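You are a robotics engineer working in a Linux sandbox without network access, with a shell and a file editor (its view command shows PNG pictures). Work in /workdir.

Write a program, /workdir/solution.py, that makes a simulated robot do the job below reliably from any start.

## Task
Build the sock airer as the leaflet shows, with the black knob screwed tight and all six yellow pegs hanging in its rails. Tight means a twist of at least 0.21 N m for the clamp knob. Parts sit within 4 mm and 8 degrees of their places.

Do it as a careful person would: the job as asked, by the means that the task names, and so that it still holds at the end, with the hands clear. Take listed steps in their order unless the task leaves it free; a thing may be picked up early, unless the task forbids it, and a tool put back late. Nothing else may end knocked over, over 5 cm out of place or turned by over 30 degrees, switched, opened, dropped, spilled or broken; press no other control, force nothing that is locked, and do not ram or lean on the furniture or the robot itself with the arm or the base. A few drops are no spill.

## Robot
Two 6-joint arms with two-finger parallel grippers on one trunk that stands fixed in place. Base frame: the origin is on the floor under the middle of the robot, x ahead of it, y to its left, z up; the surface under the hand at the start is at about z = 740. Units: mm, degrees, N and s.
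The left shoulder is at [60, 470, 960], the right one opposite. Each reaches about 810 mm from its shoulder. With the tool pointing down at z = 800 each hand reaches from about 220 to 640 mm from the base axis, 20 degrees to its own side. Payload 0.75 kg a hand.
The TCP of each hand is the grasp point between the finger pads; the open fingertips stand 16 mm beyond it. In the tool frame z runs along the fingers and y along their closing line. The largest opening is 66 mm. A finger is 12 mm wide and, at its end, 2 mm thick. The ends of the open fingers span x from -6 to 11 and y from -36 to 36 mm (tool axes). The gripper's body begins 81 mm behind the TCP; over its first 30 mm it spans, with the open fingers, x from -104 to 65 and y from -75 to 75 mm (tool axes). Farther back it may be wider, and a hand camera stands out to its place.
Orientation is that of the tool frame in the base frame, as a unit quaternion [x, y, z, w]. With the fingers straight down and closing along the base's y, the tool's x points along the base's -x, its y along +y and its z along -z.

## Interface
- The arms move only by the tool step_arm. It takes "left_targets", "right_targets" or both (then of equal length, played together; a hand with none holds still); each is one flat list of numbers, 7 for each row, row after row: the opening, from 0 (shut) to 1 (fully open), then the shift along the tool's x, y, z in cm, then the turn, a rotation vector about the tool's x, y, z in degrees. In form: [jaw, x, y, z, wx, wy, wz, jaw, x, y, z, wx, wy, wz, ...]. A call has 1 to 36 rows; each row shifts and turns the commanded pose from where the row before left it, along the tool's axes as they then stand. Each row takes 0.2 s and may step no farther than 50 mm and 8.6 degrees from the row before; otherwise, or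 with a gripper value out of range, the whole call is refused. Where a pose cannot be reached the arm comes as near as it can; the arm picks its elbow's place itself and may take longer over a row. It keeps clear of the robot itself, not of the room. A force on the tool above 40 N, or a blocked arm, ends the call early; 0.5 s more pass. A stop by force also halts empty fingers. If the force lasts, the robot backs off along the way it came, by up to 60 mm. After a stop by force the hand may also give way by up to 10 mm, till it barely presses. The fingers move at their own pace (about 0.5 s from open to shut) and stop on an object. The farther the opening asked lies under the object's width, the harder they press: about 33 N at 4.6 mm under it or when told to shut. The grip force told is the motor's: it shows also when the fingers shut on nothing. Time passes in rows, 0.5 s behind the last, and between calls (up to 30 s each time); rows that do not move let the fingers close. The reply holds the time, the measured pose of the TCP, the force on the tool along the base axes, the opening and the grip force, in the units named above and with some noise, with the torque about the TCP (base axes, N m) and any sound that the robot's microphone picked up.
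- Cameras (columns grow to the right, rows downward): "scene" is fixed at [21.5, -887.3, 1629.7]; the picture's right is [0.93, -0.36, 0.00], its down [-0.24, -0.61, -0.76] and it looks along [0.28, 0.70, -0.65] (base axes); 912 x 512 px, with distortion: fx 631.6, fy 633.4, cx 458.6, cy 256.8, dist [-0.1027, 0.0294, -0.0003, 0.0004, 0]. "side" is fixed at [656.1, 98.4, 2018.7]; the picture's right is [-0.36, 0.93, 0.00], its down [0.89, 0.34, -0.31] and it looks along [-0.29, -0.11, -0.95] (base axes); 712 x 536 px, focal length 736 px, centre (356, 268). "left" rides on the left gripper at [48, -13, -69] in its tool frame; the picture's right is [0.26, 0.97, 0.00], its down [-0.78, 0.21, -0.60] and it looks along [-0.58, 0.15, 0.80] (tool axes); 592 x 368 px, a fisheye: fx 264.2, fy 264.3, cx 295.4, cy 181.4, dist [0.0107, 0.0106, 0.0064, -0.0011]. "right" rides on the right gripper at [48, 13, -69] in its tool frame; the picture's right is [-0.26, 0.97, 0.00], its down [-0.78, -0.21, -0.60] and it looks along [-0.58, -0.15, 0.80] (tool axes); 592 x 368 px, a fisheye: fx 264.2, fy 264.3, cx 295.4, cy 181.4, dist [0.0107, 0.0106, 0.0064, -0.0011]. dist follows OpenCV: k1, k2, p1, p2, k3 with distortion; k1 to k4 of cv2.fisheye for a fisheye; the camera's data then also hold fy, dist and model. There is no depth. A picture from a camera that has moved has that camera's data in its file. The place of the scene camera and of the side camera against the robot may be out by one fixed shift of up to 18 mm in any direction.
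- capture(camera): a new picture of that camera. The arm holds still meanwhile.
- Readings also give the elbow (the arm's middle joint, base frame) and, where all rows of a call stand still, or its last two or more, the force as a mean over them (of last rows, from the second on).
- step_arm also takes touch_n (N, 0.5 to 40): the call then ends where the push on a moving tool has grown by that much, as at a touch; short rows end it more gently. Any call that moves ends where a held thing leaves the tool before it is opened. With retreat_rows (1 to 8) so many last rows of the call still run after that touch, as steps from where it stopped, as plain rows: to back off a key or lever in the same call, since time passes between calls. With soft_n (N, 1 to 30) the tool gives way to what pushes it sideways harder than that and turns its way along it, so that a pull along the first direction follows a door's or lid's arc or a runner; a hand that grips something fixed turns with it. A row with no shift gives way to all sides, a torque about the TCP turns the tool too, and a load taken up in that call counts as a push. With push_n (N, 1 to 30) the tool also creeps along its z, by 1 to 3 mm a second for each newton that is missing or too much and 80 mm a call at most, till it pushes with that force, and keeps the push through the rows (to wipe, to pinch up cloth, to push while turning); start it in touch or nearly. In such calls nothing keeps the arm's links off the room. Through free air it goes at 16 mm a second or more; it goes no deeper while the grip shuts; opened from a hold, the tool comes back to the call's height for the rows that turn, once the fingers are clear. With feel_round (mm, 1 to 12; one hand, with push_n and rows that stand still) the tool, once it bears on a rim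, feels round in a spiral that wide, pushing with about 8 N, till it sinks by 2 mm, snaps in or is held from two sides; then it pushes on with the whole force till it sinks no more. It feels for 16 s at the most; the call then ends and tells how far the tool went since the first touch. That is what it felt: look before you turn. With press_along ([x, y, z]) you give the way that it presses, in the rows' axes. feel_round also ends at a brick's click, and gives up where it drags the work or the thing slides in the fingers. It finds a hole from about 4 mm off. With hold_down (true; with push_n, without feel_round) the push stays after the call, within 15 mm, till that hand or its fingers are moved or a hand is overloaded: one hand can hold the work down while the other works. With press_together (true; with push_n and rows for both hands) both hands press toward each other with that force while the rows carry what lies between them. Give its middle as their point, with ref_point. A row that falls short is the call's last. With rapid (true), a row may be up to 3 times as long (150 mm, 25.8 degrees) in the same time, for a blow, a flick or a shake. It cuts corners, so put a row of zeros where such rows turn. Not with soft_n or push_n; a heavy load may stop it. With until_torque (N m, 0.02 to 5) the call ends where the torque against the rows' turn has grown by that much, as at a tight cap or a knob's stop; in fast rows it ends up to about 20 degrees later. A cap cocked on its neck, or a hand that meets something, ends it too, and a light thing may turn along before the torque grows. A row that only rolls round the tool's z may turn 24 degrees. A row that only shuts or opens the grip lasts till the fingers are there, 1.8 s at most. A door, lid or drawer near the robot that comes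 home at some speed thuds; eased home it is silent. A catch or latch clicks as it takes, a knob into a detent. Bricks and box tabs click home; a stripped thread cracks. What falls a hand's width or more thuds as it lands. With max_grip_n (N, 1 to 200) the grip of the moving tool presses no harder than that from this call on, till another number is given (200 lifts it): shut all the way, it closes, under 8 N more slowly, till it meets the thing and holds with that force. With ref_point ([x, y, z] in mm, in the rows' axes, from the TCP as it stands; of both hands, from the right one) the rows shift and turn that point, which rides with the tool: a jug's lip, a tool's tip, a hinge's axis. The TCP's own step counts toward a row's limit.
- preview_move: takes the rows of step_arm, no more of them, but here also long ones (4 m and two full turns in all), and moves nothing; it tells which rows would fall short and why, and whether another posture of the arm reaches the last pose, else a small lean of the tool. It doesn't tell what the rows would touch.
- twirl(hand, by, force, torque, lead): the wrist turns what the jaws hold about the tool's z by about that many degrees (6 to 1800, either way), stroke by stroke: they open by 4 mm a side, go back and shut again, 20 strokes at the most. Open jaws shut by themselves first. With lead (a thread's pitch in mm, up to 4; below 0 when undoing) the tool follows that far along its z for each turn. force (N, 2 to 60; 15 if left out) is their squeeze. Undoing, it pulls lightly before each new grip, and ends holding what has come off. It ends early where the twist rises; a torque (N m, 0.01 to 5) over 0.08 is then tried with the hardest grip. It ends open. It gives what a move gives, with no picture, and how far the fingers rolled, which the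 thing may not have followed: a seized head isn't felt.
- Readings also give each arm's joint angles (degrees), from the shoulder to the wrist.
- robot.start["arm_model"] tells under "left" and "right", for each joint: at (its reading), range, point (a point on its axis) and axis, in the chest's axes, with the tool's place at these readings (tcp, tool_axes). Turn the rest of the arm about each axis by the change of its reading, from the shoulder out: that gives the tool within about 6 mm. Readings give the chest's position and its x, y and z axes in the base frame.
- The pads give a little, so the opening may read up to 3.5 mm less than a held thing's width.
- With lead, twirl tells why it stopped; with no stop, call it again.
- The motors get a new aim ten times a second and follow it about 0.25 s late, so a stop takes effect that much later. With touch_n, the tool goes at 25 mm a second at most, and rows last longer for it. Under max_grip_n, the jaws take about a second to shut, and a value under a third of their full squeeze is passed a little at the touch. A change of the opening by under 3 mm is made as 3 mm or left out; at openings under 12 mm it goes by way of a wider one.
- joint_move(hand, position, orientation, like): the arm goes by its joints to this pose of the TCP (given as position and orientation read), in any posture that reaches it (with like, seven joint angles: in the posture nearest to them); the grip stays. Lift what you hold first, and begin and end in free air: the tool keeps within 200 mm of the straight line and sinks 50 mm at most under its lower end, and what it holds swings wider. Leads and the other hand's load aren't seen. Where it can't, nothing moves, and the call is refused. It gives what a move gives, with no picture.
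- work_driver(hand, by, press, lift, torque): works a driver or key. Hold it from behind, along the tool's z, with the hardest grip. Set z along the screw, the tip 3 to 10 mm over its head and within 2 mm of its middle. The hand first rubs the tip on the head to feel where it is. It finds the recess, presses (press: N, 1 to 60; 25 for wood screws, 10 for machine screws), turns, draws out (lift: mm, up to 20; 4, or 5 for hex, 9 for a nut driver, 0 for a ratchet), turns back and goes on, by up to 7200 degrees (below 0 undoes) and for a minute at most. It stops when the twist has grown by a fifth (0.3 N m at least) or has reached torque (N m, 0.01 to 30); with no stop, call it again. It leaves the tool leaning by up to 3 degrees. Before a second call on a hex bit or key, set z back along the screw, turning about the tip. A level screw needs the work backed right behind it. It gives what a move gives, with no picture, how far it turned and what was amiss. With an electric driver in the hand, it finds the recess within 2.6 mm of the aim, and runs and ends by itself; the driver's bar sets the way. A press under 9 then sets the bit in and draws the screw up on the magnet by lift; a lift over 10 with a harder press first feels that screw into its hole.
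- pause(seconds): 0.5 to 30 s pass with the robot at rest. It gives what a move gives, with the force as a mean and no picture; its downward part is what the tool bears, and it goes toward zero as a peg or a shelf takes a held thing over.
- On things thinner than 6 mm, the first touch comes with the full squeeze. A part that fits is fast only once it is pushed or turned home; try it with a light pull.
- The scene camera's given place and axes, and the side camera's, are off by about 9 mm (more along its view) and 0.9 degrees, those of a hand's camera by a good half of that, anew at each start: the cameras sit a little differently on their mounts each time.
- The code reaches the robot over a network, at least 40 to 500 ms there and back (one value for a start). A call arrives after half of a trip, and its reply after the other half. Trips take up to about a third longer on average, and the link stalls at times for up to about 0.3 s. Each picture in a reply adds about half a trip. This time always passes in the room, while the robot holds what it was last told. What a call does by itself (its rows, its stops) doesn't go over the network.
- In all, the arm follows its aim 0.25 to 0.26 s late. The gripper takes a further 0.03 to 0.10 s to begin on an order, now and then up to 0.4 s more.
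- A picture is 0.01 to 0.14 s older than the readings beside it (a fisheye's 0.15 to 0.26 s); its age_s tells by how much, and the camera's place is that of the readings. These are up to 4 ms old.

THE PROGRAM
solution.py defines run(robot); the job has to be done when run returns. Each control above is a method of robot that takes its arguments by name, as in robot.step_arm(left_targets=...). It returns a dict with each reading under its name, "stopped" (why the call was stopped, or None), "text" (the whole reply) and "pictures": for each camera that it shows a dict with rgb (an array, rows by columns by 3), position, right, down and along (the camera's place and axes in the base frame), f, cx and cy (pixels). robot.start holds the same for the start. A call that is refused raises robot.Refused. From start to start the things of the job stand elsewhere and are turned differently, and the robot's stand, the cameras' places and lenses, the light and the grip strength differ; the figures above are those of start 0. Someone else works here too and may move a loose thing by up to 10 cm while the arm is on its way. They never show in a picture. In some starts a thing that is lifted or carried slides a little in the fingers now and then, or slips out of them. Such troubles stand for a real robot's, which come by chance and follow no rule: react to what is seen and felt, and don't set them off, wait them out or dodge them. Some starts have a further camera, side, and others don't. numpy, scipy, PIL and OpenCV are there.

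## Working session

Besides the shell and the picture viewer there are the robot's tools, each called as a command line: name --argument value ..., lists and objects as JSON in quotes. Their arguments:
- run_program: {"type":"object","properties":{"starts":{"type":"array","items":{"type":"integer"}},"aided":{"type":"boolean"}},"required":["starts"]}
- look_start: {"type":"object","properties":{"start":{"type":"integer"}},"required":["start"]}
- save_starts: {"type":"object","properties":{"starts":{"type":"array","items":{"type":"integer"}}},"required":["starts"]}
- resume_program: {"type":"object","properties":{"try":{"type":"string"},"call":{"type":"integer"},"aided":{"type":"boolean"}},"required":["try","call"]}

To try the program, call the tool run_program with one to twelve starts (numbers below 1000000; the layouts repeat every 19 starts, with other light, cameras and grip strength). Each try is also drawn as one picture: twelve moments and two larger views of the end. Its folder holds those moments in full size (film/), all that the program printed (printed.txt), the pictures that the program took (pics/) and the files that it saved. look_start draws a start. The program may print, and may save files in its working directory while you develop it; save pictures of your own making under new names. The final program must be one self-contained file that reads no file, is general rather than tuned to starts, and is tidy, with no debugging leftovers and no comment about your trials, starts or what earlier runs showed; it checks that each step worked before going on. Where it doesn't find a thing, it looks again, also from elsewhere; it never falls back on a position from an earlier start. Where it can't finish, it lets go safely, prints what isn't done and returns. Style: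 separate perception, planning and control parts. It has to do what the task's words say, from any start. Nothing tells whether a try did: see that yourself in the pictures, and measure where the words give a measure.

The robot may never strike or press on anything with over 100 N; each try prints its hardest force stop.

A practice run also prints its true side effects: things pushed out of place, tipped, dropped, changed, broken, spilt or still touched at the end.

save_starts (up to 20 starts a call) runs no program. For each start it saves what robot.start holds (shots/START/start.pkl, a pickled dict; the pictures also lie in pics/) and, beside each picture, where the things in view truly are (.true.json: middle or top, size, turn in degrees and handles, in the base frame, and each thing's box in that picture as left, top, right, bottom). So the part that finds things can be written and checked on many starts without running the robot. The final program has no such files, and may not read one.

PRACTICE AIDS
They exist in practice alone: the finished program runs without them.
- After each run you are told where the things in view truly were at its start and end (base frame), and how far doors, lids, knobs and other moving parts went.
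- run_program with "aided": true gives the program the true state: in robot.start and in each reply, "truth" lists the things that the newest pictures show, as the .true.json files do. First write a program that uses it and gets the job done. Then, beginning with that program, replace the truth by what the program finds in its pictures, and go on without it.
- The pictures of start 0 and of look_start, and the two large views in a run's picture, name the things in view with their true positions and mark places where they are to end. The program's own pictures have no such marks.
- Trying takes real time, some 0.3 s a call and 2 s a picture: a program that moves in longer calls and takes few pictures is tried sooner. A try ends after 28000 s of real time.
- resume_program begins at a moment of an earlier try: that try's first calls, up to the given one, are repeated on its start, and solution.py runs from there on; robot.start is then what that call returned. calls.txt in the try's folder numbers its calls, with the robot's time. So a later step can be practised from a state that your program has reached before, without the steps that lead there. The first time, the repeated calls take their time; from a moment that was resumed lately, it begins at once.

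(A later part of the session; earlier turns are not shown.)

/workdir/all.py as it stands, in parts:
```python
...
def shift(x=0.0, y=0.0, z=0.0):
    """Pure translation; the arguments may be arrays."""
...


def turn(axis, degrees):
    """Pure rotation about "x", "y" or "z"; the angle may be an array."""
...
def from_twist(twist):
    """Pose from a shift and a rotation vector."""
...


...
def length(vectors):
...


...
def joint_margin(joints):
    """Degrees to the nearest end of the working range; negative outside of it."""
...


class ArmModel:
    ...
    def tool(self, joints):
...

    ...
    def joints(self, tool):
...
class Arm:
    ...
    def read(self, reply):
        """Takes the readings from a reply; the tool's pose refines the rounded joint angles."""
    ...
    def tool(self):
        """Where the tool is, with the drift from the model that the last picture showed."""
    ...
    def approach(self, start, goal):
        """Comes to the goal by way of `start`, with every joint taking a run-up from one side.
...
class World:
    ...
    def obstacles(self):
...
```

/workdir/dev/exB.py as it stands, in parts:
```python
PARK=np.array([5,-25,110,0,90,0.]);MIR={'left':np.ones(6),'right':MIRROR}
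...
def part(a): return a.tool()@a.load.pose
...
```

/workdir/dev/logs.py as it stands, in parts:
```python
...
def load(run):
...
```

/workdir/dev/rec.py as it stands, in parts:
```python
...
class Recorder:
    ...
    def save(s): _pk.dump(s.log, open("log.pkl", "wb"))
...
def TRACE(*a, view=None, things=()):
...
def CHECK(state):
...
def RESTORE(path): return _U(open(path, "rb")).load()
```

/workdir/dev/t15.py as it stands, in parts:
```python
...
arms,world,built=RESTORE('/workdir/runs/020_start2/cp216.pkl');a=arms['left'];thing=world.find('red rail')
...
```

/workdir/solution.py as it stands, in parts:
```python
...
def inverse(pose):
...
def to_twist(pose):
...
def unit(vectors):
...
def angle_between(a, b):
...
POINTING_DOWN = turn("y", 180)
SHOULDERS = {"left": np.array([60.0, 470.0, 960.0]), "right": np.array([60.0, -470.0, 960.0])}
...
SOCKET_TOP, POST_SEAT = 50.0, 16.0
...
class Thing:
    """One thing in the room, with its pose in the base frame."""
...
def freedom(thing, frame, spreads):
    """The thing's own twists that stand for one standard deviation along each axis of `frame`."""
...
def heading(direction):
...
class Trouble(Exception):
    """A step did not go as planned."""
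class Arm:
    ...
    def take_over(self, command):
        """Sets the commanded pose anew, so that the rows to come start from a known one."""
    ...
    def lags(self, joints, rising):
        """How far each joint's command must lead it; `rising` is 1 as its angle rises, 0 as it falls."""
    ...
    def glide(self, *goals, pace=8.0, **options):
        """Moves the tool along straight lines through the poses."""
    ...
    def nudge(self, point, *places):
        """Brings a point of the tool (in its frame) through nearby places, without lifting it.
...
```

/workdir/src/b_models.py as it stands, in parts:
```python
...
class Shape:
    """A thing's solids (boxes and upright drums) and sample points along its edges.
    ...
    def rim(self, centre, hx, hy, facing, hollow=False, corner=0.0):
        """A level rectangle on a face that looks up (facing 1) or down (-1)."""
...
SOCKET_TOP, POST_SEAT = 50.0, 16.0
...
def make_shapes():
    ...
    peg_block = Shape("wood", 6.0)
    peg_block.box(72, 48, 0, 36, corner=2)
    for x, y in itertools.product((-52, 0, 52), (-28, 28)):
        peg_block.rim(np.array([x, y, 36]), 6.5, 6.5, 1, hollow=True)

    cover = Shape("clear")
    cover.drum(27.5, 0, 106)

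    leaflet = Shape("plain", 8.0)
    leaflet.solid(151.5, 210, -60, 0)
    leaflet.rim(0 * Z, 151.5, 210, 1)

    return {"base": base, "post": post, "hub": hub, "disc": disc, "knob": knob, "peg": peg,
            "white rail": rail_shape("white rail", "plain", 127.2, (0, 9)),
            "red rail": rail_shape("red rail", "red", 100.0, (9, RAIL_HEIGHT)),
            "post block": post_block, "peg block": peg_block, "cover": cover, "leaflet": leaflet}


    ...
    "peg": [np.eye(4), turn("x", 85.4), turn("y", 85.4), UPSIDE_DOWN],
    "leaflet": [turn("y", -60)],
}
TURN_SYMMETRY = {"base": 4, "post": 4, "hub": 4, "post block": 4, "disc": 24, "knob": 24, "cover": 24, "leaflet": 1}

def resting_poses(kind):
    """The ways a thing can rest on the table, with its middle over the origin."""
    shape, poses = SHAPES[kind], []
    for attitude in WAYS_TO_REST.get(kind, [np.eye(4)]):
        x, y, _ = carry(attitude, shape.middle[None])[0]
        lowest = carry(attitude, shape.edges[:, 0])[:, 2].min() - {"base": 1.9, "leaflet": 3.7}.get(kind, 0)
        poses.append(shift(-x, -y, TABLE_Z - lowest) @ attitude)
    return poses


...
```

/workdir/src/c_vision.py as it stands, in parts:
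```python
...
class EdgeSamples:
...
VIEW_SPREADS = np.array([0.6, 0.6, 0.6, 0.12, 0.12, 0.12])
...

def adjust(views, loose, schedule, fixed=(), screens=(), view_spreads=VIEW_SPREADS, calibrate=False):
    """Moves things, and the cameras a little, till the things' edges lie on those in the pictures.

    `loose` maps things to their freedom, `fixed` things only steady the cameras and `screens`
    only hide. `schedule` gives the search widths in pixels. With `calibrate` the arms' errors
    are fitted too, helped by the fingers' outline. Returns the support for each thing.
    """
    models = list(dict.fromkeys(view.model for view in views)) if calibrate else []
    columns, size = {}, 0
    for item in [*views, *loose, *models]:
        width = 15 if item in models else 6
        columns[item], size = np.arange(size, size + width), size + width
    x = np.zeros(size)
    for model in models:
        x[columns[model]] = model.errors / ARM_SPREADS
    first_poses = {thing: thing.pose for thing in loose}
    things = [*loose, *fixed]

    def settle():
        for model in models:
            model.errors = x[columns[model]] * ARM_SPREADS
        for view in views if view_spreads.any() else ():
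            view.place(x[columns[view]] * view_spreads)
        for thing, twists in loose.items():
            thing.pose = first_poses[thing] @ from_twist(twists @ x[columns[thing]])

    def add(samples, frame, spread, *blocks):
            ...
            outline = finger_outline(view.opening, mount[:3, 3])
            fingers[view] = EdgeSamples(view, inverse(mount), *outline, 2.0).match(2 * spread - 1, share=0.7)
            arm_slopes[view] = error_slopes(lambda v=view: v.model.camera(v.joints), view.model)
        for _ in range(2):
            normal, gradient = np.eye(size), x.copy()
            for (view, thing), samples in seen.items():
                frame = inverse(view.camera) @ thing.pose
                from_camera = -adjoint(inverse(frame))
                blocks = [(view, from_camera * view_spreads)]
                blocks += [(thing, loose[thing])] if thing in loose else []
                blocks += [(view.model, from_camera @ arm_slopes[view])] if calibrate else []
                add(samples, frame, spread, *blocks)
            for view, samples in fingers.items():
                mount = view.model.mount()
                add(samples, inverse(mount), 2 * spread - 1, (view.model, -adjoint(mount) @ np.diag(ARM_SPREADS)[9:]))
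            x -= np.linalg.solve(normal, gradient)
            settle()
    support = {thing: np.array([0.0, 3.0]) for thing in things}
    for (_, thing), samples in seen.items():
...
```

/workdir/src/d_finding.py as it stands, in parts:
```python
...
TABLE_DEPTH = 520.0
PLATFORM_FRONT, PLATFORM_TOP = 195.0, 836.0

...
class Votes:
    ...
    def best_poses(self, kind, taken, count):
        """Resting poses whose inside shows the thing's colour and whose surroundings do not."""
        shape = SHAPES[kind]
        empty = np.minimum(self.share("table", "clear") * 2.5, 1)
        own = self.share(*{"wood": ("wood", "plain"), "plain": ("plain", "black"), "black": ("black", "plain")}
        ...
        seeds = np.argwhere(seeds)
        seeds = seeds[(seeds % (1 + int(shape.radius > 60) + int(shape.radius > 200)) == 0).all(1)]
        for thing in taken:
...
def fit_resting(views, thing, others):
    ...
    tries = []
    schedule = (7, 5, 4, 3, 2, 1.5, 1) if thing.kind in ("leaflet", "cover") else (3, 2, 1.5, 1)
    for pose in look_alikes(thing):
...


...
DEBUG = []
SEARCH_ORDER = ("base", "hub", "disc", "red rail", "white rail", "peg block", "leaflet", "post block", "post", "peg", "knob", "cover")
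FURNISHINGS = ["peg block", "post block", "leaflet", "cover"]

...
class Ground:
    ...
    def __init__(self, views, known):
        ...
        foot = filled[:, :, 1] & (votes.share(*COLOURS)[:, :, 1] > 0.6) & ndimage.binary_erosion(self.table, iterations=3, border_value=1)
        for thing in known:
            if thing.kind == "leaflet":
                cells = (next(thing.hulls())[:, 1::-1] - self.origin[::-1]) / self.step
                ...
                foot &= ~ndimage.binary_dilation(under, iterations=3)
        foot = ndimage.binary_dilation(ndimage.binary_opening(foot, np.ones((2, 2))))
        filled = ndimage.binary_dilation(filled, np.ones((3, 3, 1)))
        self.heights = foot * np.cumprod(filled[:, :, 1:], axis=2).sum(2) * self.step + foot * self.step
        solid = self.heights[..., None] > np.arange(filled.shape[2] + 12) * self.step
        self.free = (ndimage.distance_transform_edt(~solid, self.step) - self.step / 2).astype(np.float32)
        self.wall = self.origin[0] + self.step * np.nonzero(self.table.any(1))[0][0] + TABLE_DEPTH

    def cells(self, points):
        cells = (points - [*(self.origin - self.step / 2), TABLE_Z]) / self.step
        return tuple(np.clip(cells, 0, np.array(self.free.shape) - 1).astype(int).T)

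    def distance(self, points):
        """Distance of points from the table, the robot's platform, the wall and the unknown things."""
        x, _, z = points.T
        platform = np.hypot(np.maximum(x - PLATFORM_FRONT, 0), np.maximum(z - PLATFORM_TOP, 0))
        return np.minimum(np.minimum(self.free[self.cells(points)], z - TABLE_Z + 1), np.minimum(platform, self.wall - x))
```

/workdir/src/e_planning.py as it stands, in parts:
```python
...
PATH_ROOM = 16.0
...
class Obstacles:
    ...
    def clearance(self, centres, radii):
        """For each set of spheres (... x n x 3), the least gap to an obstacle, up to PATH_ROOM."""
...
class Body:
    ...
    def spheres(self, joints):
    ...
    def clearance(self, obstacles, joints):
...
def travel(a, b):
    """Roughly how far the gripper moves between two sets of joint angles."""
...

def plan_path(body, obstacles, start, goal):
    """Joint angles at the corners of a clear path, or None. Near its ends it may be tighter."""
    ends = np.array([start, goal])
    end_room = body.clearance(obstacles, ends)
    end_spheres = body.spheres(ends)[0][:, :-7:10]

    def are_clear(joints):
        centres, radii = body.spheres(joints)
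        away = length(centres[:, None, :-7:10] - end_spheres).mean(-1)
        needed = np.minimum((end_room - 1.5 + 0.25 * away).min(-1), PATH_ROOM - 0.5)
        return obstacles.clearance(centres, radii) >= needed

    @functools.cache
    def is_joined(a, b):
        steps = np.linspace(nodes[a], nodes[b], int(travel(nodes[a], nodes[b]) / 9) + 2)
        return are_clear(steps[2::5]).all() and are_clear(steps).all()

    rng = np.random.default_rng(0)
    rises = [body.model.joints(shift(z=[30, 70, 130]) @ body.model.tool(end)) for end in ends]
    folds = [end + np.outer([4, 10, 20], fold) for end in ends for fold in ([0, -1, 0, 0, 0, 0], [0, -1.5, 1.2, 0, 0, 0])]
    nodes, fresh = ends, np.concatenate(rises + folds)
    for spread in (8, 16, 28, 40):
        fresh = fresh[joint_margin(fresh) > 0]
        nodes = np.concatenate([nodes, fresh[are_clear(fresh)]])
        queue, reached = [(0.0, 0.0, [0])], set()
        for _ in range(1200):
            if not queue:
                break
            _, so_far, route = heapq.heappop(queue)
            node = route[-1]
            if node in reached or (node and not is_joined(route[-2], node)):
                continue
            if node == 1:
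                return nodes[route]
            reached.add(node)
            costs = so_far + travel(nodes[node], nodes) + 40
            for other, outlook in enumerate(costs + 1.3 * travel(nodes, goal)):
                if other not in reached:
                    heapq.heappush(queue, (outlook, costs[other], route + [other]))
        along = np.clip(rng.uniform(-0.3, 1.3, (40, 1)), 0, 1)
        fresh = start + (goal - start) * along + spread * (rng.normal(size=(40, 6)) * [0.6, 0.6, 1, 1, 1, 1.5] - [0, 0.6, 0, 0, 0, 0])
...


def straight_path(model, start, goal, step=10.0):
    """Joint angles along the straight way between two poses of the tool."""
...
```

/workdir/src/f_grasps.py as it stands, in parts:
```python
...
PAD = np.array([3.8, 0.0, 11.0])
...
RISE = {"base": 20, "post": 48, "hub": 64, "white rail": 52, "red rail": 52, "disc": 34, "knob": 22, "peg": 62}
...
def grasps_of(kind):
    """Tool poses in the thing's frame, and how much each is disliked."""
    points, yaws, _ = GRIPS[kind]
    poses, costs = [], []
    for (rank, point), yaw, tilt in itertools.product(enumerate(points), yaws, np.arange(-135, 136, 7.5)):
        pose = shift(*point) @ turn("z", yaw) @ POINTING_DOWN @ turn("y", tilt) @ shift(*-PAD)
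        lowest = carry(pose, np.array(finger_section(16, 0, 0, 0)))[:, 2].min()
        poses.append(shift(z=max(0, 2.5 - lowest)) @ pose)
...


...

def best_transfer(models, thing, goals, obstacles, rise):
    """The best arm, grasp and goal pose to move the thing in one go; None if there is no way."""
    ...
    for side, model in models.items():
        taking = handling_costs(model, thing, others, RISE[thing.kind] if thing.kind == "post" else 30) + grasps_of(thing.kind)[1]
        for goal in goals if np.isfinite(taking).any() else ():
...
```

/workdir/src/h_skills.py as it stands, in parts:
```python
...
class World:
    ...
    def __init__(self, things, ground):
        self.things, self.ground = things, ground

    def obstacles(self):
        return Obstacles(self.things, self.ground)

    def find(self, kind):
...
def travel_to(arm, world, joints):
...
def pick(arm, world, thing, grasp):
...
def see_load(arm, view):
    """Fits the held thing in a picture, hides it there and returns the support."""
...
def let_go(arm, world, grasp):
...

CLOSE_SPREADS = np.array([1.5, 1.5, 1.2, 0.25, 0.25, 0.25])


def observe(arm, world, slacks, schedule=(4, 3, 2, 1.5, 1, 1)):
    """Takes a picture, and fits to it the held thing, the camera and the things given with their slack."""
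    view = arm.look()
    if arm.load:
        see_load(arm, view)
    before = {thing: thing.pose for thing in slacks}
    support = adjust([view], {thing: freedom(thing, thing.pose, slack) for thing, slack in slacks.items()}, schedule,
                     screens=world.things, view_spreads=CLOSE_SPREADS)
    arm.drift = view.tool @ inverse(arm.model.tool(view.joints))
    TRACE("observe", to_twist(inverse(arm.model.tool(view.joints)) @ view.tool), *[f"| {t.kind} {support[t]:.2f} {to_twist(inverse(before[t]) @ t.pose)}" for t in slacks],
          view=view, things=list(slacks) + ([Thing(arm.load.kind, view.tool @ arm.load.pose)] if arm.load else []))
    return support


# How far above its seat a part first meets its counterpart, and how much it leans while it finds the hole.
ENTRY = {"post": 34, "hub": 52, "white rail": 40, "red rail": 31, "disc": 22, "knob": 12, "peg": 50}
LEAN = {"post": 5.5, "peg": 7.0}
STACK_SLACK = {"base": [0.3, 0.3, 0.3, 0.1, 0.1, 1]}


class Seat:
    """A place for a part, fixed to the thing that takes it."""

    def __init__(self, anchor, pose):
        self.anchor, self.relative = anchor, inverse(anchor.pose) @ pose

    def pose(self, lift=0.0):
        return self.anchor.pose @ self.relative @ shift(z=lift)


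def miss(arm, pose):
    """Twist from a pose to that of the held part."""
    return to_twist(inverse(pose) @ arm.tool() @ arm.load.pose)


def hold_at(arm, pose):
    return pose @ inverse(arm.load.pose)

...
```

View /workdir/view/a.png

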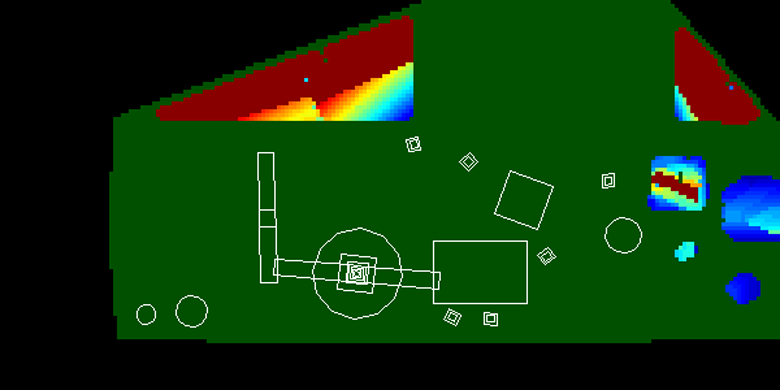

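```bash
cd /workdir
python - <<'EOF'
p='/workdir/src/b_models.py';s=open(p).read()
s=s.replace('''    leaflet = Shape("plain", 8.0)
    leaflet.solid(151.5, 210, -60, 0)
    leaflet.rim(0 * Z, 151.5, 210, 1)

''','').replace(', "cover": cover, "leaflet": leaflet}',', "cover": cover}').replace('''    "leaflet": [turn("y", -60)],
''','').replace(', "cover": 24, "leaflet": 1}',', "cover": 24}').replace('{"base": 1.9, "leaflet": 3.7}.get(kind, 0)','(1.9 if kind == "base" else 0)')
open(p,'w').write(s)

p='/workdir/src/d_finding.py';s=open(p).read()
s=s.replace('if thing.kind in ("leaflet", "cover") else','if thing.kind == "cover" else').replace('"peg block", "leaflet", "post block", "post"','"peg block", "post block", "post"').replace('"post block", "leaflet", "cover"]','"post block", "cover"]')
s=s.replace('(1 + int(shape.radius > 60) + int(shape.radius > 200))','(2 if shape.radius > 60 else 1)')
old=s[s.index('        for thing in known:\n            if thing.kind == "leaflet":'):s.index('        foot = ndimage.binary_dilation(ndimage.binary_opening')]
s=s.replace(old,'')
s=s.replace('''        solid = self.heights[..., None] > np.arange(filled.shape[2] + 12) * self.step
        self.free = (ndimage.distance_transform_edt(~solid, self.step) - self.step / 2).astype(np.float32)
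        self.wall = self.origin[0] + self.step * np.nonzero(self.table.any(1))[0][0] + TABLE_DEPTH
''','''        self.wall = self.origin[0] + self.step * np.nonzero(self.table.any(1))[0][0] + TABLE_DEPTH
        self.lean_leaflets()

    def lean_leaflets(self):
        """What is as wide as a leaflet slopes back like one, though the cameras cannot tell its depth."""
        labels, count = ndimage.label(self.heights)
        for label in range(1, count + 1):
            patch = labels == label
            if patch.any(0).sum() * self.step > LEAFLET_WIDTH / 2:
                depth = np.cumsum(np.cumsum(patch, axis=0) > 0, axis=0) * self.step
                self.heights = np.where(depth > 0, np.minimum(depth * LEAFLET_SLOPE, 280), self.heights)
        solid = self.heights[..., None] > np.arange(60) * self.step
        self.free = (ndimage.distance_transform_edt(~solid, self.step) - self.step / 2).astype(np.float32)
''')
s=s.replace('PLATFORM_FRONT, PLATFORM_TOP','LEAFLET_WIDTH, LEAFLET_SLOPE = 420.0, 1.8\nPLATFORM_FRONT, PLATFORM_TOP',1)
open(p,'w').write(s)

p='/workdir/src/c_vision.py';s=open(p).read()
s=s.replace('''def adjust(views, loose, schedule, fixed=(), screens=(), view_spreads=VIEW_SPREADS, calibrate=False):''','''def adjust(views, loose, schedule, joined=None, screens=(), view_spreads=VIEW_SPREADS, calibrate=False):''')
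s=s.replace('''    `loose` maps things to their freedom, `fixed` things only steady the cameras and `screens`
    only hide. `schedule`''','''    `loose` maps things to their own freedom, `joined` some of them to one that they share, and
    `screens` only hide. `schedule`''')
s=s.replace('''    columns, size = {}, 0
    for item in [*views, *loose, *models]:''','''    joined, columns, size = joined or {}, {}, 0
    for item in [*views, *loose, *models, "shared"]:''')
s=s.replace('''    things = [*loose, *fixed]
''','''    things = list(loose)
''')
s=s.replace('''            thing.pose = first_poses[thing] @ from_twist(twists @ x[columns[thing]])''','''            together = from_twist(joined[thing] @ x[columns["shared"]]) if thing in joined else np.eye(4)
            thing.pose = first_poses[thing] @ together @ from_twist(twists @ x[columns[thing]])''')
s=s.replace('''                blocks = [(view, from_camera * view_spreads)]
                blocks += [(thing, loose[thing])] if thing in loose else []
''','''                blocks = [(view, from_camera * view_spreads), (thing, loose[thing])]
                blocks += [("shared", joined[thing])] if thing in joined else []
''')
open(p,'w').write(s)

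p='/workdir/src/e_planning.py';s=open(p).read()
old=s[s.index('def plan_path('):s.index('def straight_path(')]
new='''def plan_path(body, obstacles, start, goal):
    """Joint angles at the corners of a clear path, or None. Near its ends it may be tighter."""
    ends = np.array([start, goal])
    end_room = body.clearance(obstacles, ends)
    end_spheres = body.spheres(ends)[0][:, :-7:10]

    def are_clear(joints, room):
        centres, radii = body.spheres(joints)
        away = length(centres[:, None, :-7:10] - end_spheres).mean(-1)
        needed = np.minimum((end_room - 1.5 + away * room / 60).min(-1), room - 0.5)
        return obstacles.clearance(centres, radii) >= needed

    @functools.cache
    def is_joined(a, b, room):
        steps = np.linspace(nodes[a], nodes[b], int(travel(nodes[a], nodes[b]) / 9) + 2)
        return are_clear(steps[2::5], room).all() and are_clear(steps, room).all()

    def search(room):
        queue, reached = [(0.0, 0.0, [0])], set()
        for _ in range(1500):
            if not queue:
                break
            _, so_far, route = heapq.heappop(queue)
            node = route[-1]
            if node in reached or (node and not is_joined(route[-2], node, room)):
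                continue
            if node == 1:
                return nodes[route]
            reached.add(node)
            costs = so_far + travel(nodes[node], nodes) + 40
            for other, outlook in enumerate(costs + 1.3 * travel(nodes, goal)):
                if other not in reached:
                    heapq.heappush(queue, (outlook, costs[other], route + [other]))
        return None

    if end_room[1] < end_room[0]:
        path = plan_path(body, obstacles, goal, start)
        return None if path is None else path[::-1]
    rng, tools = np.random.default_rng(0), body.model.tool(ends)
    rises = [body.model.joints(shift(z=[30, 70, 130]) @ tool) for tool in tools]
    folds = [end + np.outer([4, 10, 20], fold) for end in ends for fold in ([0, -1, 0, 0, 0, 0], [0, -1.5, 1.2, 0, 0, 0])]
    nodes, fresh = ends, np.concatenate(rises + folds)
    for room, spread in ((PATH_ROOM, 8), (PATH_ROOM, 16), (PATH_ROOM, 28), (11, 12), (11, 20), (7, 12), (7, 30), (7, 20)):
        fresh = fresh[joint_margin(fresh) > 0]
        nodes = np.concatenate([nodes, fresh[are_clear(fresh, room)]])
        path = search(room)
        if path is not None:
            return path
        along = np.clip(rng.uniform(-0.3, 1.3, (30, 1)), 0, 1)
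        between = start + (goal - start) * along + spread * (rng.normal(size=(30, 6)) * [0.6, 0.6, 1, 1, 1, 1.5] - [0, 0.6, 0, 0, 0, 0])
        beside = [body.model.joints(shift(*(5 * spread * (rng.normal(size=(15, 3)) + 0.7 * Z)).T) @ tool) for tool in tools]
        fresh = np.concatenate([between, *beside])
    return None


'''
s=s.replace(old,new);open(p,'w').write(s)
EOF
cat >> dev/t15.py <<'EOF'
world.ground.lean_leaflets();t0=time.time();print(plan_path(b,O,a.joints,q),time.time()-t0)
EOF
python dev/t15.py | tail -12
```

```text
hub [355.62  48.26 906.74] [-0.   -0.01  1.  ] 174.34938976245004
white rail [355.64  48.5  919.81] [-0.  0.  1.] -94.8557698342998
[('white rail', np.float64(22.7))] 177.0
[('red rail', np.float64(29.7)), ('white rail', np.float64(24.0))] 9.0
[[-48.58  21.11  77.38  -9.2   75.58  45.99]
 [-40.89  21.67  66.06   0.67  55.34  17.41]
 [-34.43  38.78  82.24  -4.01  58.8  -36.42]
 [-33.53  40.43  78.89  -4.01  60.5  -35.51]] 0.1166684627532959
[[-48.58  21.11  77.38  -9.2   75.58  45.99]
 [-48.58  20.47  72.6   -9.1   80.97  45.5 ]
 [-33.53  30.43  78.89  -4.01  60.5  -35.51]
 [-33.53  40.43  78.89  -4.01  60.5  -35.51]] 0.02309727668762207
```

```bash
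cd /workdir; python - <<'EOF'
p='/workdir/src/h_skills.py';s=open(p).read()
s=s.replace('''        self.things, self.ground = things, ground

    def obstacles''','''        self.things, self.ground = things, ground
        self.tower = []

    def obstacles''')
s=s[:s.index('CLOSE_SPREADS = ')]
s+='''CLOSE_SPREADS = np.array([1.5, 1.5, 1.2, 0.25, 0.25, 0.25])


def watch_tower(arm, world, schedule=(4, 3, 2, 1.5, 1, 1)):
    """Takes a picture, and fits to it the held part, the camera, and the parts built so far.

    Each of those may turn about the post, and the post rocks a little in its socket.
    """
    view = arm.look()
    if arm.load:
        see_load(arm, view)
    base, *upper = world.tower
    socket = base.pose @ shift(z=(POST_SEAT + SOCKET_TOP) / 2)
    before = [part.pose for part in world.tower]
    support = adjust([view], {part: freedom(part, part.pose, [0, 0, 0, 0, 0, 1]) for part in world.tower}, schedule,
                     {part: freedom(part, socket, [0, 0, 0, 0.7, 0.7, 1.5]) for part in upper}, world.things, CLOSE_SPREADS)
    arm.drift = view.tool @ inverse(arm.model.tool(view.joints))
    TRACE("watch", to_twist(inverse(arm.model.tool(view.joints)) @ view.tool)[:3], "lean", upper[0].pose[:2, 2] * 57.3 if upper else 0, *[f"| {t.kind} {support[t]:.2f} {heading(t.pose[:3, 0]):.1f}" for t in world.tower],
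          view=view, things=world.tower + ([Thing(arm.load.kind, view.tool @ arm.load.pose)] if arm.load else []))
    return view, support


# How far above its seat a part first meets its counterpart, and how much it leans while it finds the hole.
ENTRY = {"post": 34, "hub": 52, "white rail": 40, "red rail": 31, "disc": 22, "knob": 12, "peg": 50}
LEAN = {"post": 5.5, "peg": 7.0}


class Seat:
    """A place for a part, fixed to the thing that takes it."""

    def __init__(self, anchor, pose):
        self.anchor, self.relative = anchor, inverse(anchor.pose) @ pose

    def pose(self, lift=0.0):
        return self.anchor.pose @ self.relative @ shift(z=lift)


def miss(arm, pose):
    """Twist from a pose to that of the held part."""
    return to_twist(inverse(pose) @ arm.tool() @ arm.load.pose)


def hold_at(arm, pose):
    return pose @ inverse(arm.load.pose)


def hover(arm, world, place, tolerance):
    """Brings the held part to `place(6)`, just over the point of first touch."""
    for look in (True, True, False, False):
        arm.approach(hold_at(arm, place(18)), hold_at(arm, place(6)))
        TRACE("approached", miss(arm, place(6)))
        if look:
            watch_tower(arm, world)
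            TRACE("hover", miss(arm, place(6)))
        if length(miss(arm, place(6))[:2]) < tolerance:
            break


def sink(arm, pose):
    """Lowers the hand straight down, by as much as the held part is above a pose."""
    arm.glide(shift(z=-miss(arm, pose)[2]) @ arm.tool(), pace=4, learn=False)
    TRACE("sunk", miss(arm, pose), arm.force)


def start_on_stud(arm, world, seat, attempt):
    entry = ENTRY[arm.load.kind]
    hover(arm, world, lambda height: seat.pose(entry + height), 0.9)
    sink(arm, seat.pose(entry - 6))


def start_in_hole(arm, world, seat, attempt):
    """Dips one corner of the leaning part into the hole, and slides it into the hole's corner."""
    entry, lean = ENTRY[arm.load.kind], LEAN[arm.load.kind]
    outward = unit(seat.pose()[:3, 3] - SHOULDERS[arm.side]) @ seat.pose()[:3, :3]
    corners = [(way, from_twist(np.append(0 * Z, unit(np.cross(Z, way)) * lean))) for way in (X + Y, X - Y, -X - Y, Y - X)]
    margins = np.array([joint_margin(arm.model.joints(hold_at(arm, seat.pose([entry - 8, entry + 20]) @ leaning))).min()
                        for _, leaning in corners])
    ranking = np.argsort(-np.minimum(margins, 10) - [4 * way @ outward for way, _ in corners])[:np.clip((margins > 0).sum(), 1, 2)]
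    corner, leaning = corners[ranking[attempt % len(ranking)]]

    def place(across, height):
        return seat.pose(entry + height) @ shift(*corner * across)

    hover(arm, world, lambda height: place(-2.2, height) @ leaning, 1.2)
    sink(arm, place(-2.2, -3))
    TRACE("corner", corner, miss(arm, place(0, 0)))
    for across in (1.5, 3, 4.5, 6):
        if miss(arm, place(0, 0))[2] < -2.5 - (2.5 if arm.load.kind == "peg" else 0):
            break
        arm.nudge(arm.load.pose[:3, 3], place(across, -5 - (2 if arm.load.kind == "peg" else 0))[:3, 3])
        TRACE("slid", across, miss(arm, place(0, 0)), arm.force)
'''
open(p,'w').write(s)
p='/workdir/src/f_grasps.py';s=open(p).read()
s=s.replace('''    poses, costs = [], []
    for (rank, point), yaw, tilt in itertools.product(enumerate(points), yaws, np.arange(-135, 136, 7.5)):
        pose = shift(*point) @ turn("z", yaw) @ POINTING_DOWN @ turn("y", tilt) @ shift(*-PAD)''','''    poses, costs = [], []
    for (rank, point), yaw, tilt in itertools.product(enumerate(points), yaws, np.arange(-135, 136, 7.5)):
        pad = PAD * Z if (kind, tilt) == ("knob", 0) else PAD
        pose = shift(*point) @ turn("z", yaw) @ POINTING_DOWN @ turn("y", tilt) @ shift(*-pad)''')
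s=s.replace('''def best_transfer(models, thing, goals, obstacles, rise):''','''def best_transfer(models, thing, goals, obstacles, rise, allowed=True):''')
s=s.replace('''if thing.kind == "post" else 30) + grasps_of''','''if thing.kind == "post" else 30, allowed) + grasps_of''')
open(p,'w').write(s)
EOF
cat > dev/ex19.py <<'EOF'
def fetch(arms,world,thing,goals,rise,allowed=True):
    t=best_transfer({h:a.model for h,a in arms.items()},thing,goals,world.obstacles(),rise,allowed)
    TRACE('transfer',thing.kind,t.cost,t.side,angle_between((thing.pose@t.grasp.pose)[:3,2],-Z),t.grasp.pose[:3,3])
    for h,a in arms.items():
        if h!=t.side and travel(a.joints,PARK*MIR[h])>60: travel_to(a,world,PARK*MIR[h])
    pick(arms[t.side],world,thing,t.grasp);return arms[t.side],t
def insert(a,world,seat,t,reps=1,tries=4):
    kind=a.load.kind;e=ENTRY[kind]
    for b in (32,20,10,0) if kind not in LEAN else (0,):
        T=hold_at(a,seat.pose(e+18));T=shift(*T[:3,1 if 'rail' in kind else 0]*[-b,-b,0])@T
        if joint_margin(a.model.joints(T))>1: break
    TRACE('offset',b,a.model.joints(T));travel_to(a,world,a.model.joints(T));watch_tower(a,world,(7,5,4,3,2,1.5,1,1))
    for rep in range(reps):
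        for k in range(tries):
            (start_in_hole if kind in LEAN else start_on_stud)(a,world,seat,k+rep)
            watch_tower(a,world,(7,5,4,3,2,1.5,1,1));TRACE('seen',miss(a,seat.pose(e)))
            if miss(a,seat.pose(e))[2]<-3 or kind=='knob': break
            a.glide(shift(z=14)@a.tool(),learn=False)
        else: raise Trouble('not in')
        TRACE('RESULT',kind,k)
        if rep<reps-1: a.glide(shift(z=20)@a.tool(),learn=False)
    if kind=='knob':
        for k in range(4):
            rep=a.read(a.robot.twirl(hand=a.side,by=1500,force=15,torque=.28,lead=1.25));TRACE('twirl',rep['stopped'],a.joints,a.opening,a.force,miss(a,seat.pose()))
            if rep['stopped']: break
        a.take_over(a.joints+a.lags(a.joints,.5))
    else:
        a.glide(hold_at(a,seat.pose(e-10)),hold_at(a,seat.pose(-2)),pace=4,learn=False);TRACE('down',miss(a,seat.pose()),a.force)
        watch_tower(a,world);TRACE('down seen',miss(a,seat.pose()),a.force)
    p=let_go(a,world,t.grasp);p.pose=seat.pose()
    if kind!='peg': world.tower.append(p)
    watch_tower(a,world,(7,5,4,3,2,1.5,1,1));return p
def tower(arms,world,kinds,reps):
    post=world.tower[1]
    for kind,z in (('hub',150),('white rail',162),('red rail',162),('disc',180),('knob',190)):
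        if kind not in kinds: continue
        thing=world.find(kind)
        goals=post.pose@shift(z=z)@turn('z',[0,90,180,270] if kind not in('disc','knob') else np.arange(0,360,45))
        if kind=='red rail': goals=world.tower[-1].pose@turn('z',[90,270])
        a,t=fetch(arms,world,thing,goals,RISE[kind],grasps_of('knob')[1]==0 if kind=='knob' else True)
        insert(a,world,Seat(post,t.goal),t,1 if kind=='knob' else reps)
        CHECK((arms,world))
EOF
cat > dev/ex20.py <<'EOF'
def run(robot):
    r=Recorder(robot,216)
    try:
        arms,world,built=RESTORE('/workdir/runs/020_start2/cp216.pkl');world.tower=built;world.ground.lean_leaflets()
        built[1].pose=built[0].pose@shift(z=16)@turn('z',heading(built[1].pose[:3,0])-heading(built[0].pose[:3,0]))
        for p,z in zip(built[2:],(150,162)): p.pose=built[1].pose@shift(z=z)@turn('z',heading(p.pose[:3,0])-heading(built[1].pose[:3,0]))
        tower(arms,world,('red rail','disc','knob'),2)
    finally: r.save()
EOF
cat src/*.py dev/rec.py dev/exB.py dev/ex19.py dev/ex20.py > solution.py
```

```text
(no output)
```

resume_program --try "020_start2" --call 216

```text
start 2: the program ran to its end; ended at 566 s after 78 calls; force stops 0; side effects: none; picture: runs/021_start2/film.png
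truly, at the start (base frame, mm): airer base middle [467.0, 68.0, 765.0], turned 174.0 degrees; airer post middle [465.0, -212.0, 847.0], turned -110.0 degrees; square hub middle [454.0, -61.0, 746.0], turned 78.0 degrees; white rail middle [453.0, 297.0, 749.0], turned 35.0 degrees; red rail middle [440.0, 180.0, 749.0], turned 1.0 degrees; sock peg middle [525.0, -128.0, 773.0], turned 135.0 degrees; sock peg middle [284.0, -161.0, 773.0], turned -93.0 degrees; sock peg middle [379.0, -248.0, 773.0], turned -54.0 degrees; sock peg middle [287.0, -102.0, 773.0], turned 61.0 degrees; sock peg middle [495.0, -342.0, 773.0], turned 6.0 degrees; sock peg middle [552.0, -44.0, 773.0], turned 7.0 degrees; round clamp disc middle [329.0, 118.0, 745.0], turned 78.0 degrees; clamp knob middle [343.0, 0.0, 751.0], turned -156.0 degrees; peg block middle [355.0, -145.0, 758.0], turned -90.0 degrees; roller cover middle [410.0, -365.0, 793.0], turned 90.0 degrees; post block middle [465.0, -212.0, 760.0], turned -110.0 degrees
truly, at the end (base frame, mm): airer base middle [354.0, 44.0, 765.0], turned 174.0 degrees; airer post middle [354.0, 44.0, 857.0], turned -6.0 degrees; square hub middle [354.0, 44.0, 912.0], turned 173.0 degrees; white rail middle [354.0, 44.0, 927.0], turned 83.0 degrees; red rail middle [354.0, 44.0, 927.0], turned 173.0 degrees; sock peg middle [525.0, -128.0, 773.0], turned 135.0 degrees; sock peg middle [284.0, -161.0, 773.0], turned -93.0 degrees; sock peg middle [379.0, -248.0, 773.0], turned -54.0 degrees; sock peg middle [287.0, -102.0, 773.0], turned 61.0 degrees; sock peg middle [495.0, -342.0, 773.0], turned 6.0 degrees; sock peg middle [552.0, -44.0, 773.0], turned 7.0 degrees; round clamp disc middle [354.0, 44.0, 941.0], turned 171.0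 degrees; clamp knob middle [354.0, 44.0, 964.0], turned -171.0 degrees; peg block middle [355.0, -145.0, 758.0], turned -90.0 degrees; spool middle [380.0, -460.0, 781.0], turned 90.0 degrees; roller cover middle [410.0, -365.0, 793.0], turned 90.0 degrees
```

```bash
cd /workdir; grep -vE "close_in" runs/021_start2/trace.txt | cut -c1-260 | sed 's/  */ /g'
```

```text
 216 382.4 transfer red rail 3.30 left 0.00 [43.8 0. 20. ] 
 219 389.4 pick look red rail 0.85 [-0.99 -0.08 0.38 -0.01 -0.11 -0.11] [v001]
 222 393.9 gripped 24.20 [-0.01 -0.93 -0.46 0.11 -0.26 -0.21] [-6.9 5. 3.3] 
 223 395.8 lifted None 24.20 [-1.1 2.2 -6.8] 
 223 395.8 offset 32 [-55.67 21.32 75.23 -3.79 83.1 128.4 ] 
 226 407.9 load 0.75 [ 0.1 0.06 -0.33 0.15 0.48 -0.41] [v002]
 226 407.9 watch [-0.69 -0.66 0.88] lean [-0.09 0.25] | base 0.00 86.2 | post 0.66 176.0 | hub 0.61 174.5 | white rail 0.79 -94.6 [v003]
 227 411.7 approached [-0.08 -0.4 0.47 0.34 0.34 -0.16] 
 228 411.7 load 0.75 [ 0.45 -0.07 -0.13 0.22 -0.18 0.01] [v004]
 228 411.7 watch [ 0.13 -0.34 1.15] lean [0.19 0.01] | base 0.58 86.2 | post 0.00 176.0 | hub 0.00 174.5 | white rail 0.79 -94.6 [v005]
 228 411.7 hover [-0.47 -0.78 0.39 0.45 0.61 -0.16] 
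 229 414.2 approached [-0.1 0.66 2.8 -0.04 -0.2 0.17] 
 230 414.2 load 0.75 [ 0.05 -0.11 -0.11 0.23 0.07 -0.1 ] [v006]
 230 414.2 watch [ 0.36 -0.84 1.24] lean [0.09 0.16] | base 0.00 86.2 | post 0.00 176.0 | hub 0.00 174.5 | white rail 0.83 -94.6 [v007]
 230 414.2 hover [-0.7 0.35 2.85 -0.52 -0.24 0.28] 
 231 416.2 sunk [-0.19 0.66 -2.43 -0.5 -0.24 0.24] [ 1.1 -2.6 4.5] 
 232 416.2 load 0.78 [ 0.07 -0.02 -0.31 0.32 0.29 0.05] [v008]
 232 416.2 watch [ 0.15 -0.57 1.58] lean [0.18 0.02] | base 0.00 86.2 | post 0.00 176.0 | hub 0.00 174.5 | white rail 0.80 -94.6 [v009]
 232 416.2 seen [ 0.21 0.58 -8.26 -0.61 0.14 0.18] 
 232 416.2 RESULT red rail 0 
 234 420.3 approached [0.12 1.12 1.96 0.11 0.42 0.15] 
 235 420.3 load 0.75 [-0.02 -0.02 0.33 0.2 -0.37 0.04] [v010]
 235 420.3 watch [ 0.32 -0.49 1.62] lean [0.25 0.07] | base 0.55 86.2 | post 0.00 176.0 | hub 0.00 174.5 | white rail 0.82 -94.6 [v011]
 235 420.3 hover [ 0.21 1.38 1.33 -0.16 0.12 0.09] 
 236 422.5 approached [-0.49 -0.77 -3.42 -0.1 -0.07 -0.35] 
 237 422.5 load 0.74 [-0.06 0.07 0.08 0.15 -0.06 0.08] [v012]
 237 422.5 watch [ 0.32 -0.53 0.93] lean [ 0.14 -0.2 ] | base 0.41 86.2 | post 0.00 176.0 | hub 0.00 174.4 | white rail 0.82 -94.6 [v013]
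 237 422.5 hover [-0.69 -1.57 -2.86 0.04 -0.21 -0.4 ] 
 238 424.8 approached [ 0.88 0.02 1.86 0.09 -0.33 0.35] 
 239 426.6 sunk [ 1.25 0.66 -1.1 0.09 -0.32 0.32] [ 1.7 -3.1 4.2] 
 240 426.6 load 0.80 [ 0.13 -0.14 -0.46 0.11 0.4 -0.09] [v014]
 240 426.6 watch [ 0.09 -0.38 1.15] lean [ 0.23 -0.06] | base 0.00 86.2 | post 0.00 176.0 | hub 0.00 174.5 | white rail 0.80 -94.6 [v015]
 240 426.6 seen [ 1.53 1. -6.6 -0.2 0.13 0.4 ] 
 240 426.6 RESULT red rail 0 
 241 429.9 down [-0.42 2.2 4.06 0.47 0.54 -0.44] [ 2.2 -4.5 16.3] 
 242 429.9 load 0.21 [0.57 0.19 0.09 0.09 1.06 1.44] [v016]
 242 429.9 watch [-0.29 -1.69 1.55] lean [0.33 0.03] | base 0.00 86.2 | post 0.00 176.1 | hub 0.16 174.4 | white rail 0.82 -94.3 [v017]
 242 429.9 down seen [-0.49 2.37 4.28 0.17 1.7 -1.95] [ 2.2 -4.5 16.3] 
 245 433.9 watch [ 0.2 -0.47 1.4 ] lean [0.05 0.09] | base 0.42 86.2 | post 0.63 176.1 | hub 0.38 174.2 | white rail 0.79 -94.3 | red rail 0.74 175.5 [v018]
 245 433.9 checkpoint 245 
 245 433.9 transfer disc 2.99 left 15.00 [ 0. 0.82 20.28] 
 249 448.0 pick look disc 0.60 [ 1. -1.53 0.21 0. 0.02 -4.35] [v019]
 252 453.1 gripped 48.80 [-0.14 -0.11 0.66 -0.2 0.09 0.17] [-4.5 -1.4 12.1] 
 253 455.7 lifted None 48.80 [-1.2 0.6 -6.4] 
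 253 455.7 offset 32 [-54.13 28.42 63.16 -2.45 73.2 -6.2 ] 
 256 466.1 load 0.65 [ 0.27 0.25 -1.1 0.01 1.9 -0.01] [v020]
 256 466.1 watch [-0.31 -0.53 0.75] lean [-0.19 -0. ] | base 0.00 86.2 | post 0.65 175.9 | hub 0.00 174.0 | white rail 0.83 -94.5 | red rail 0.78 175.3 [v021]
 257 470.9 approached [-0.07 -1.58 -0.25 -0.39 -0.13 0.23] 
 258 470.9 load 0.62 [ 0.02 -0.14 -0.26 0.07 -0.08 -0.04] [v022]
 258 470.9 watch [-0.22 -0.31 1.44] lean [-0.3 0.01] | base 0.00 86.2 | post 0.00 176.0 | hub 0.00 174.1 | white rail 0.86 -94.5 | red rail 0.71 175.6 [v023]
 258 470.9 hover [-0.42 -1.28 -0.63 -0.4 -0.23 0.14] 
 259 473.2 approached [-1.22 -0.33 0.56 -0.04 0.14 0. ] 
 260 473.2 load 0.61 [ 0.09 -0.11 -0.31 0.19 0.23 -0.12] [v024]
 260 473.2 watch [ 0.1 -0.62 1.51] lean [-0.31 0.07] | base 0.00 86.2 | post 0.00 176.0 | hub 0.00 174.1 | white rail 0.86 -94.6 | red rail 0.67 175.6 [v025]
 260 473.2 hover [-0.67 -0.65 0.67 -0.36 -0.08 0.07] 
 261 475.3 approached [ 0.07 0.21 -0.73 0.19 -0.01 -0.02] 
 262 477.0 sunk [ 1.05 -0.2 0.13 0.09 -0.02 -0.12] [-0.1 -1.6 3.6] 
 263 477.0 load 0.60 [-0.02 0.07 0.24 -0.03 -0.27 0.02] [v026]
 263 477.0 watch [ 0.04 -0.74 1.31] lean [-0.34 0.09] | base 0.00 86.2 | post 0.00 176.1 | hub 0.00 174.2 | white rail 0.85 -94.6 | red rail 0.70 175.8 [v027]
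 263 477.0 seen [ 1.05 0.03 -5.88 0.32 -0.01 -0.18] 
 263 477.0 RESULT disc 0 
 265 480.9 approached [ 0.87 -0.53 -0.03 -0.09 -0.07 -0.24] 
 266 480.9 load 0.63 [ 0.01 -0.05 -0.21 0.15 0.13 -0.09] [v028]
 266 480.9 watch [ 0.16 -0.66 1.34] lean [-0.29 0.08] | base 0.00 86.2 | post 0.00 176.0 | hub 0.00 174.1 | white rail 0.86 -94.6 | red rail 0.68 175.7 [v029]
 266 480.9 hover [ 1.01 -0.85 0.1 -0.18 -0.19 -0.16] 
 267 483.2 approached [-0.25 -0.01 0.17 -0.19 -0.02 0.3 ] 
 268 483.2 load 0.61 [ 0.04 -0.12 -0.15 0.04 0.18 -0.03] [v030]
 268 483.2 watch [ 0.27 -0.64 1.61] lean [-0.28 0.2 ] | base 0.00 86.2 | post 0.00 176.0 | hub 0.00 174.1 | white rail 0.85 -94.6 | red rail 0.67 175.6 [v031]
 268 483.2 hover [ 0.11 0.13 0.01 -0.47 0.02 0.37] 
 269 485.1 sunk [ 0.62 0.34 -0.41 -0.52 -0. 0.24] [ 1.1 -1.3 4.3] 
 270 485.1 load 0.61 [-0.06 0.01 0.3 -0.18 -0.23 0.11] [v032]
 270 485.1 watch [ 0.26 -0.3 1.21] lean [-0.21 0.15] | base 0.00 86.2 | post 0.00 176.0 | hub 0.00 174.1 | white rail 0.81 -94.7 | red rail 0.76 175.7 [v033]
 270 485.1 seen [ 0.29 0.12 -6.29 -0.19 0.26 0.15] 
 270 485.1 RESULT disc 0 
 271 487.6 down [ 0.24 1.49 1.4 0.46 -0.25 0.05] [-0.8 1.3 5.7] 
 272 487.6 load 0.67 [-0.12 0.04 0.19 0.19 1.9 -0.12] [v034]
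 272 487.6 watch [ 1.21 -0.49 1.68] lean [-0.19 0.11] | base 0.52 86.2 | post 0.21 175.8 | hub 0.37 173.5 | white rail 0.79 -94.6 | red rail 0.74 175.6 [v035]
 272 487.6 down seen [ 0.39 0.51 0.55 -1.51 -0.46 0.31] [-0.8 1.3 5.7] 
 275 491.6 watch [ 0.25 -0.17 2.64] lean [-0.01 0.03] | base 0.53 86.2 | post 0.55 176.0 | hub 0.42 174.0 | white rail 0.83 -94.4 | red rail 0.85 175.6 | disc 0.62 -139.0 [v036]
 275 491.6 checkpoint 275 
 275 491.6 transfer knob 6.96 left 0.00 [-0. 0. 24.] 
 278 499.1 pick look knob 0.49 [-1.09 -0.91 0.32 0.03 -0.01 -3.95] [v037]
 281 504.4 gripped 29.60 [-0.09 -1.08 -0.41 0.05 0.08 -0.33] [ 2.1 -0.6 7.2] 
 282 507.2 lifted None 29.60 [-0.7 0.3 -7.9] 
 282 507.2 offset 32 [-55.31 44.24 33.45 -4.06 102.02 22.88] 
 285 519.3 load 0.51 [ 0.26 0.1 -1.35 -0.2 -1.95 -0.03] [v038]
 285 519.3 watch [-0.75 -0.15 1.37] lean [0.11 0.13] | base 0.46 86.2 | post 0.54 176.1 | hub 0.00 174.0 | white rail 0.58 -94.4 | red rail 0.88 175.7 | disc 0.75 -138.9 [v039]
 286 524.4 approached [-0.77 0.04 0.04 0.08 0.28 -0.17] 
 287 524.4 load 0.66 [-0.22 -0.24 0.32 0. -0.58 0.06] [v040]
 287 524.4 watch [-0.97 0.3 0.87] lean [0.21 0.03] | base 0.55 86.2 | post 0.00 176.1 | hub 0.52 174.1 | white rail 0.75 -94.4 | red rail 0.77 175.7 | disc 0.47 -138.9 [v041]
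 287 524.4 hover [-0.73 -0.05 0.28 -0.17 -0.38 -0.25] 
 288 526.7 sunk [-0.73 -1.19 2.48 -0.22 -0.73 -0.29] [ 10.9 -12.3 3.3] 
 289 526.7 load 0.68 [-0.13 0.09 0.12 -0.01 0.01 -0.03] [v042]
 289 526.7 watch [-1.01 0.04 0.87] lean [ 0.04 -0.28] | base 0.52 86.2 | post 0.00 175.9 | hub 0.49 173.9 | white rail 0.71 -94.6 | red rail 0.81 175.4 | disc 0.45 -139.1 [v043]
 289 526.7 seen [-1.07 -0.37 -3.63 -0.58 -0.85 -0.03] 
 289 526.7 RESULT knob 0 
 290 560.3 says twirl ['fingers rolled: 133.0', 'strokes: 5', 'stopped: the arm has no room for the strokes'] 
 290 560.3 twirl the arm has no room for the strokes [-54.13 34.5 57.37 -3.71 89.18 147.6 ] 30.00 [ 3.6 -4.7 1.5] [ -2.33 -0.41 -3.11 -3.74 0.51 -123.33] 
 294 565.5 watch [-0.09 0.44 1.51] lean [-0.04 0. ] | base 0.39 86.2 | post 0.00 174.2 | hub 0.33 171.9 | white rail 0.85 -96.3 | red rail 0.69 173.2 | disc 0.65 -140.8 | knob 0.44 -50.8 [v044]
 294 565.5 checkpoint 294 
```

```bash
cd /workdir; tail -9 runs/021_start2/calls.txt | cut -c1-250; ls runs/021_start2 | grep -v jpg | tr '\n' ' '; ls runs/021_start2/film; python mont.py view/a.png 2 0.55 runs/021_start2/v042.jpg runs/021_start2/v044.jpg runs/021_start2/v038.jpg runs/021_start2/v016.jpg
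```

```text
286 524.4 s step_arm
287 524.5 s capture
288 526.7 s step_arm
289 526.8 s capture
290 560.3 s twirl
291 561.1 s joint_move
292 562.3 s step_arm
293 565.5 s step_arm
294 565.6 s capture
calls.txt cp245.pkl cp275.pkl cp294.pkl film film.png log.pkl pics printed.txt solution.py trace.txt 00_168s.png
01_188s.png
02_210s.png
03_237s.png
04_263s.png
05_298s.png
06_315s.png
07_360s.png
08_404s.png
09_450s.png
10_502s.png
11_566s.png
```

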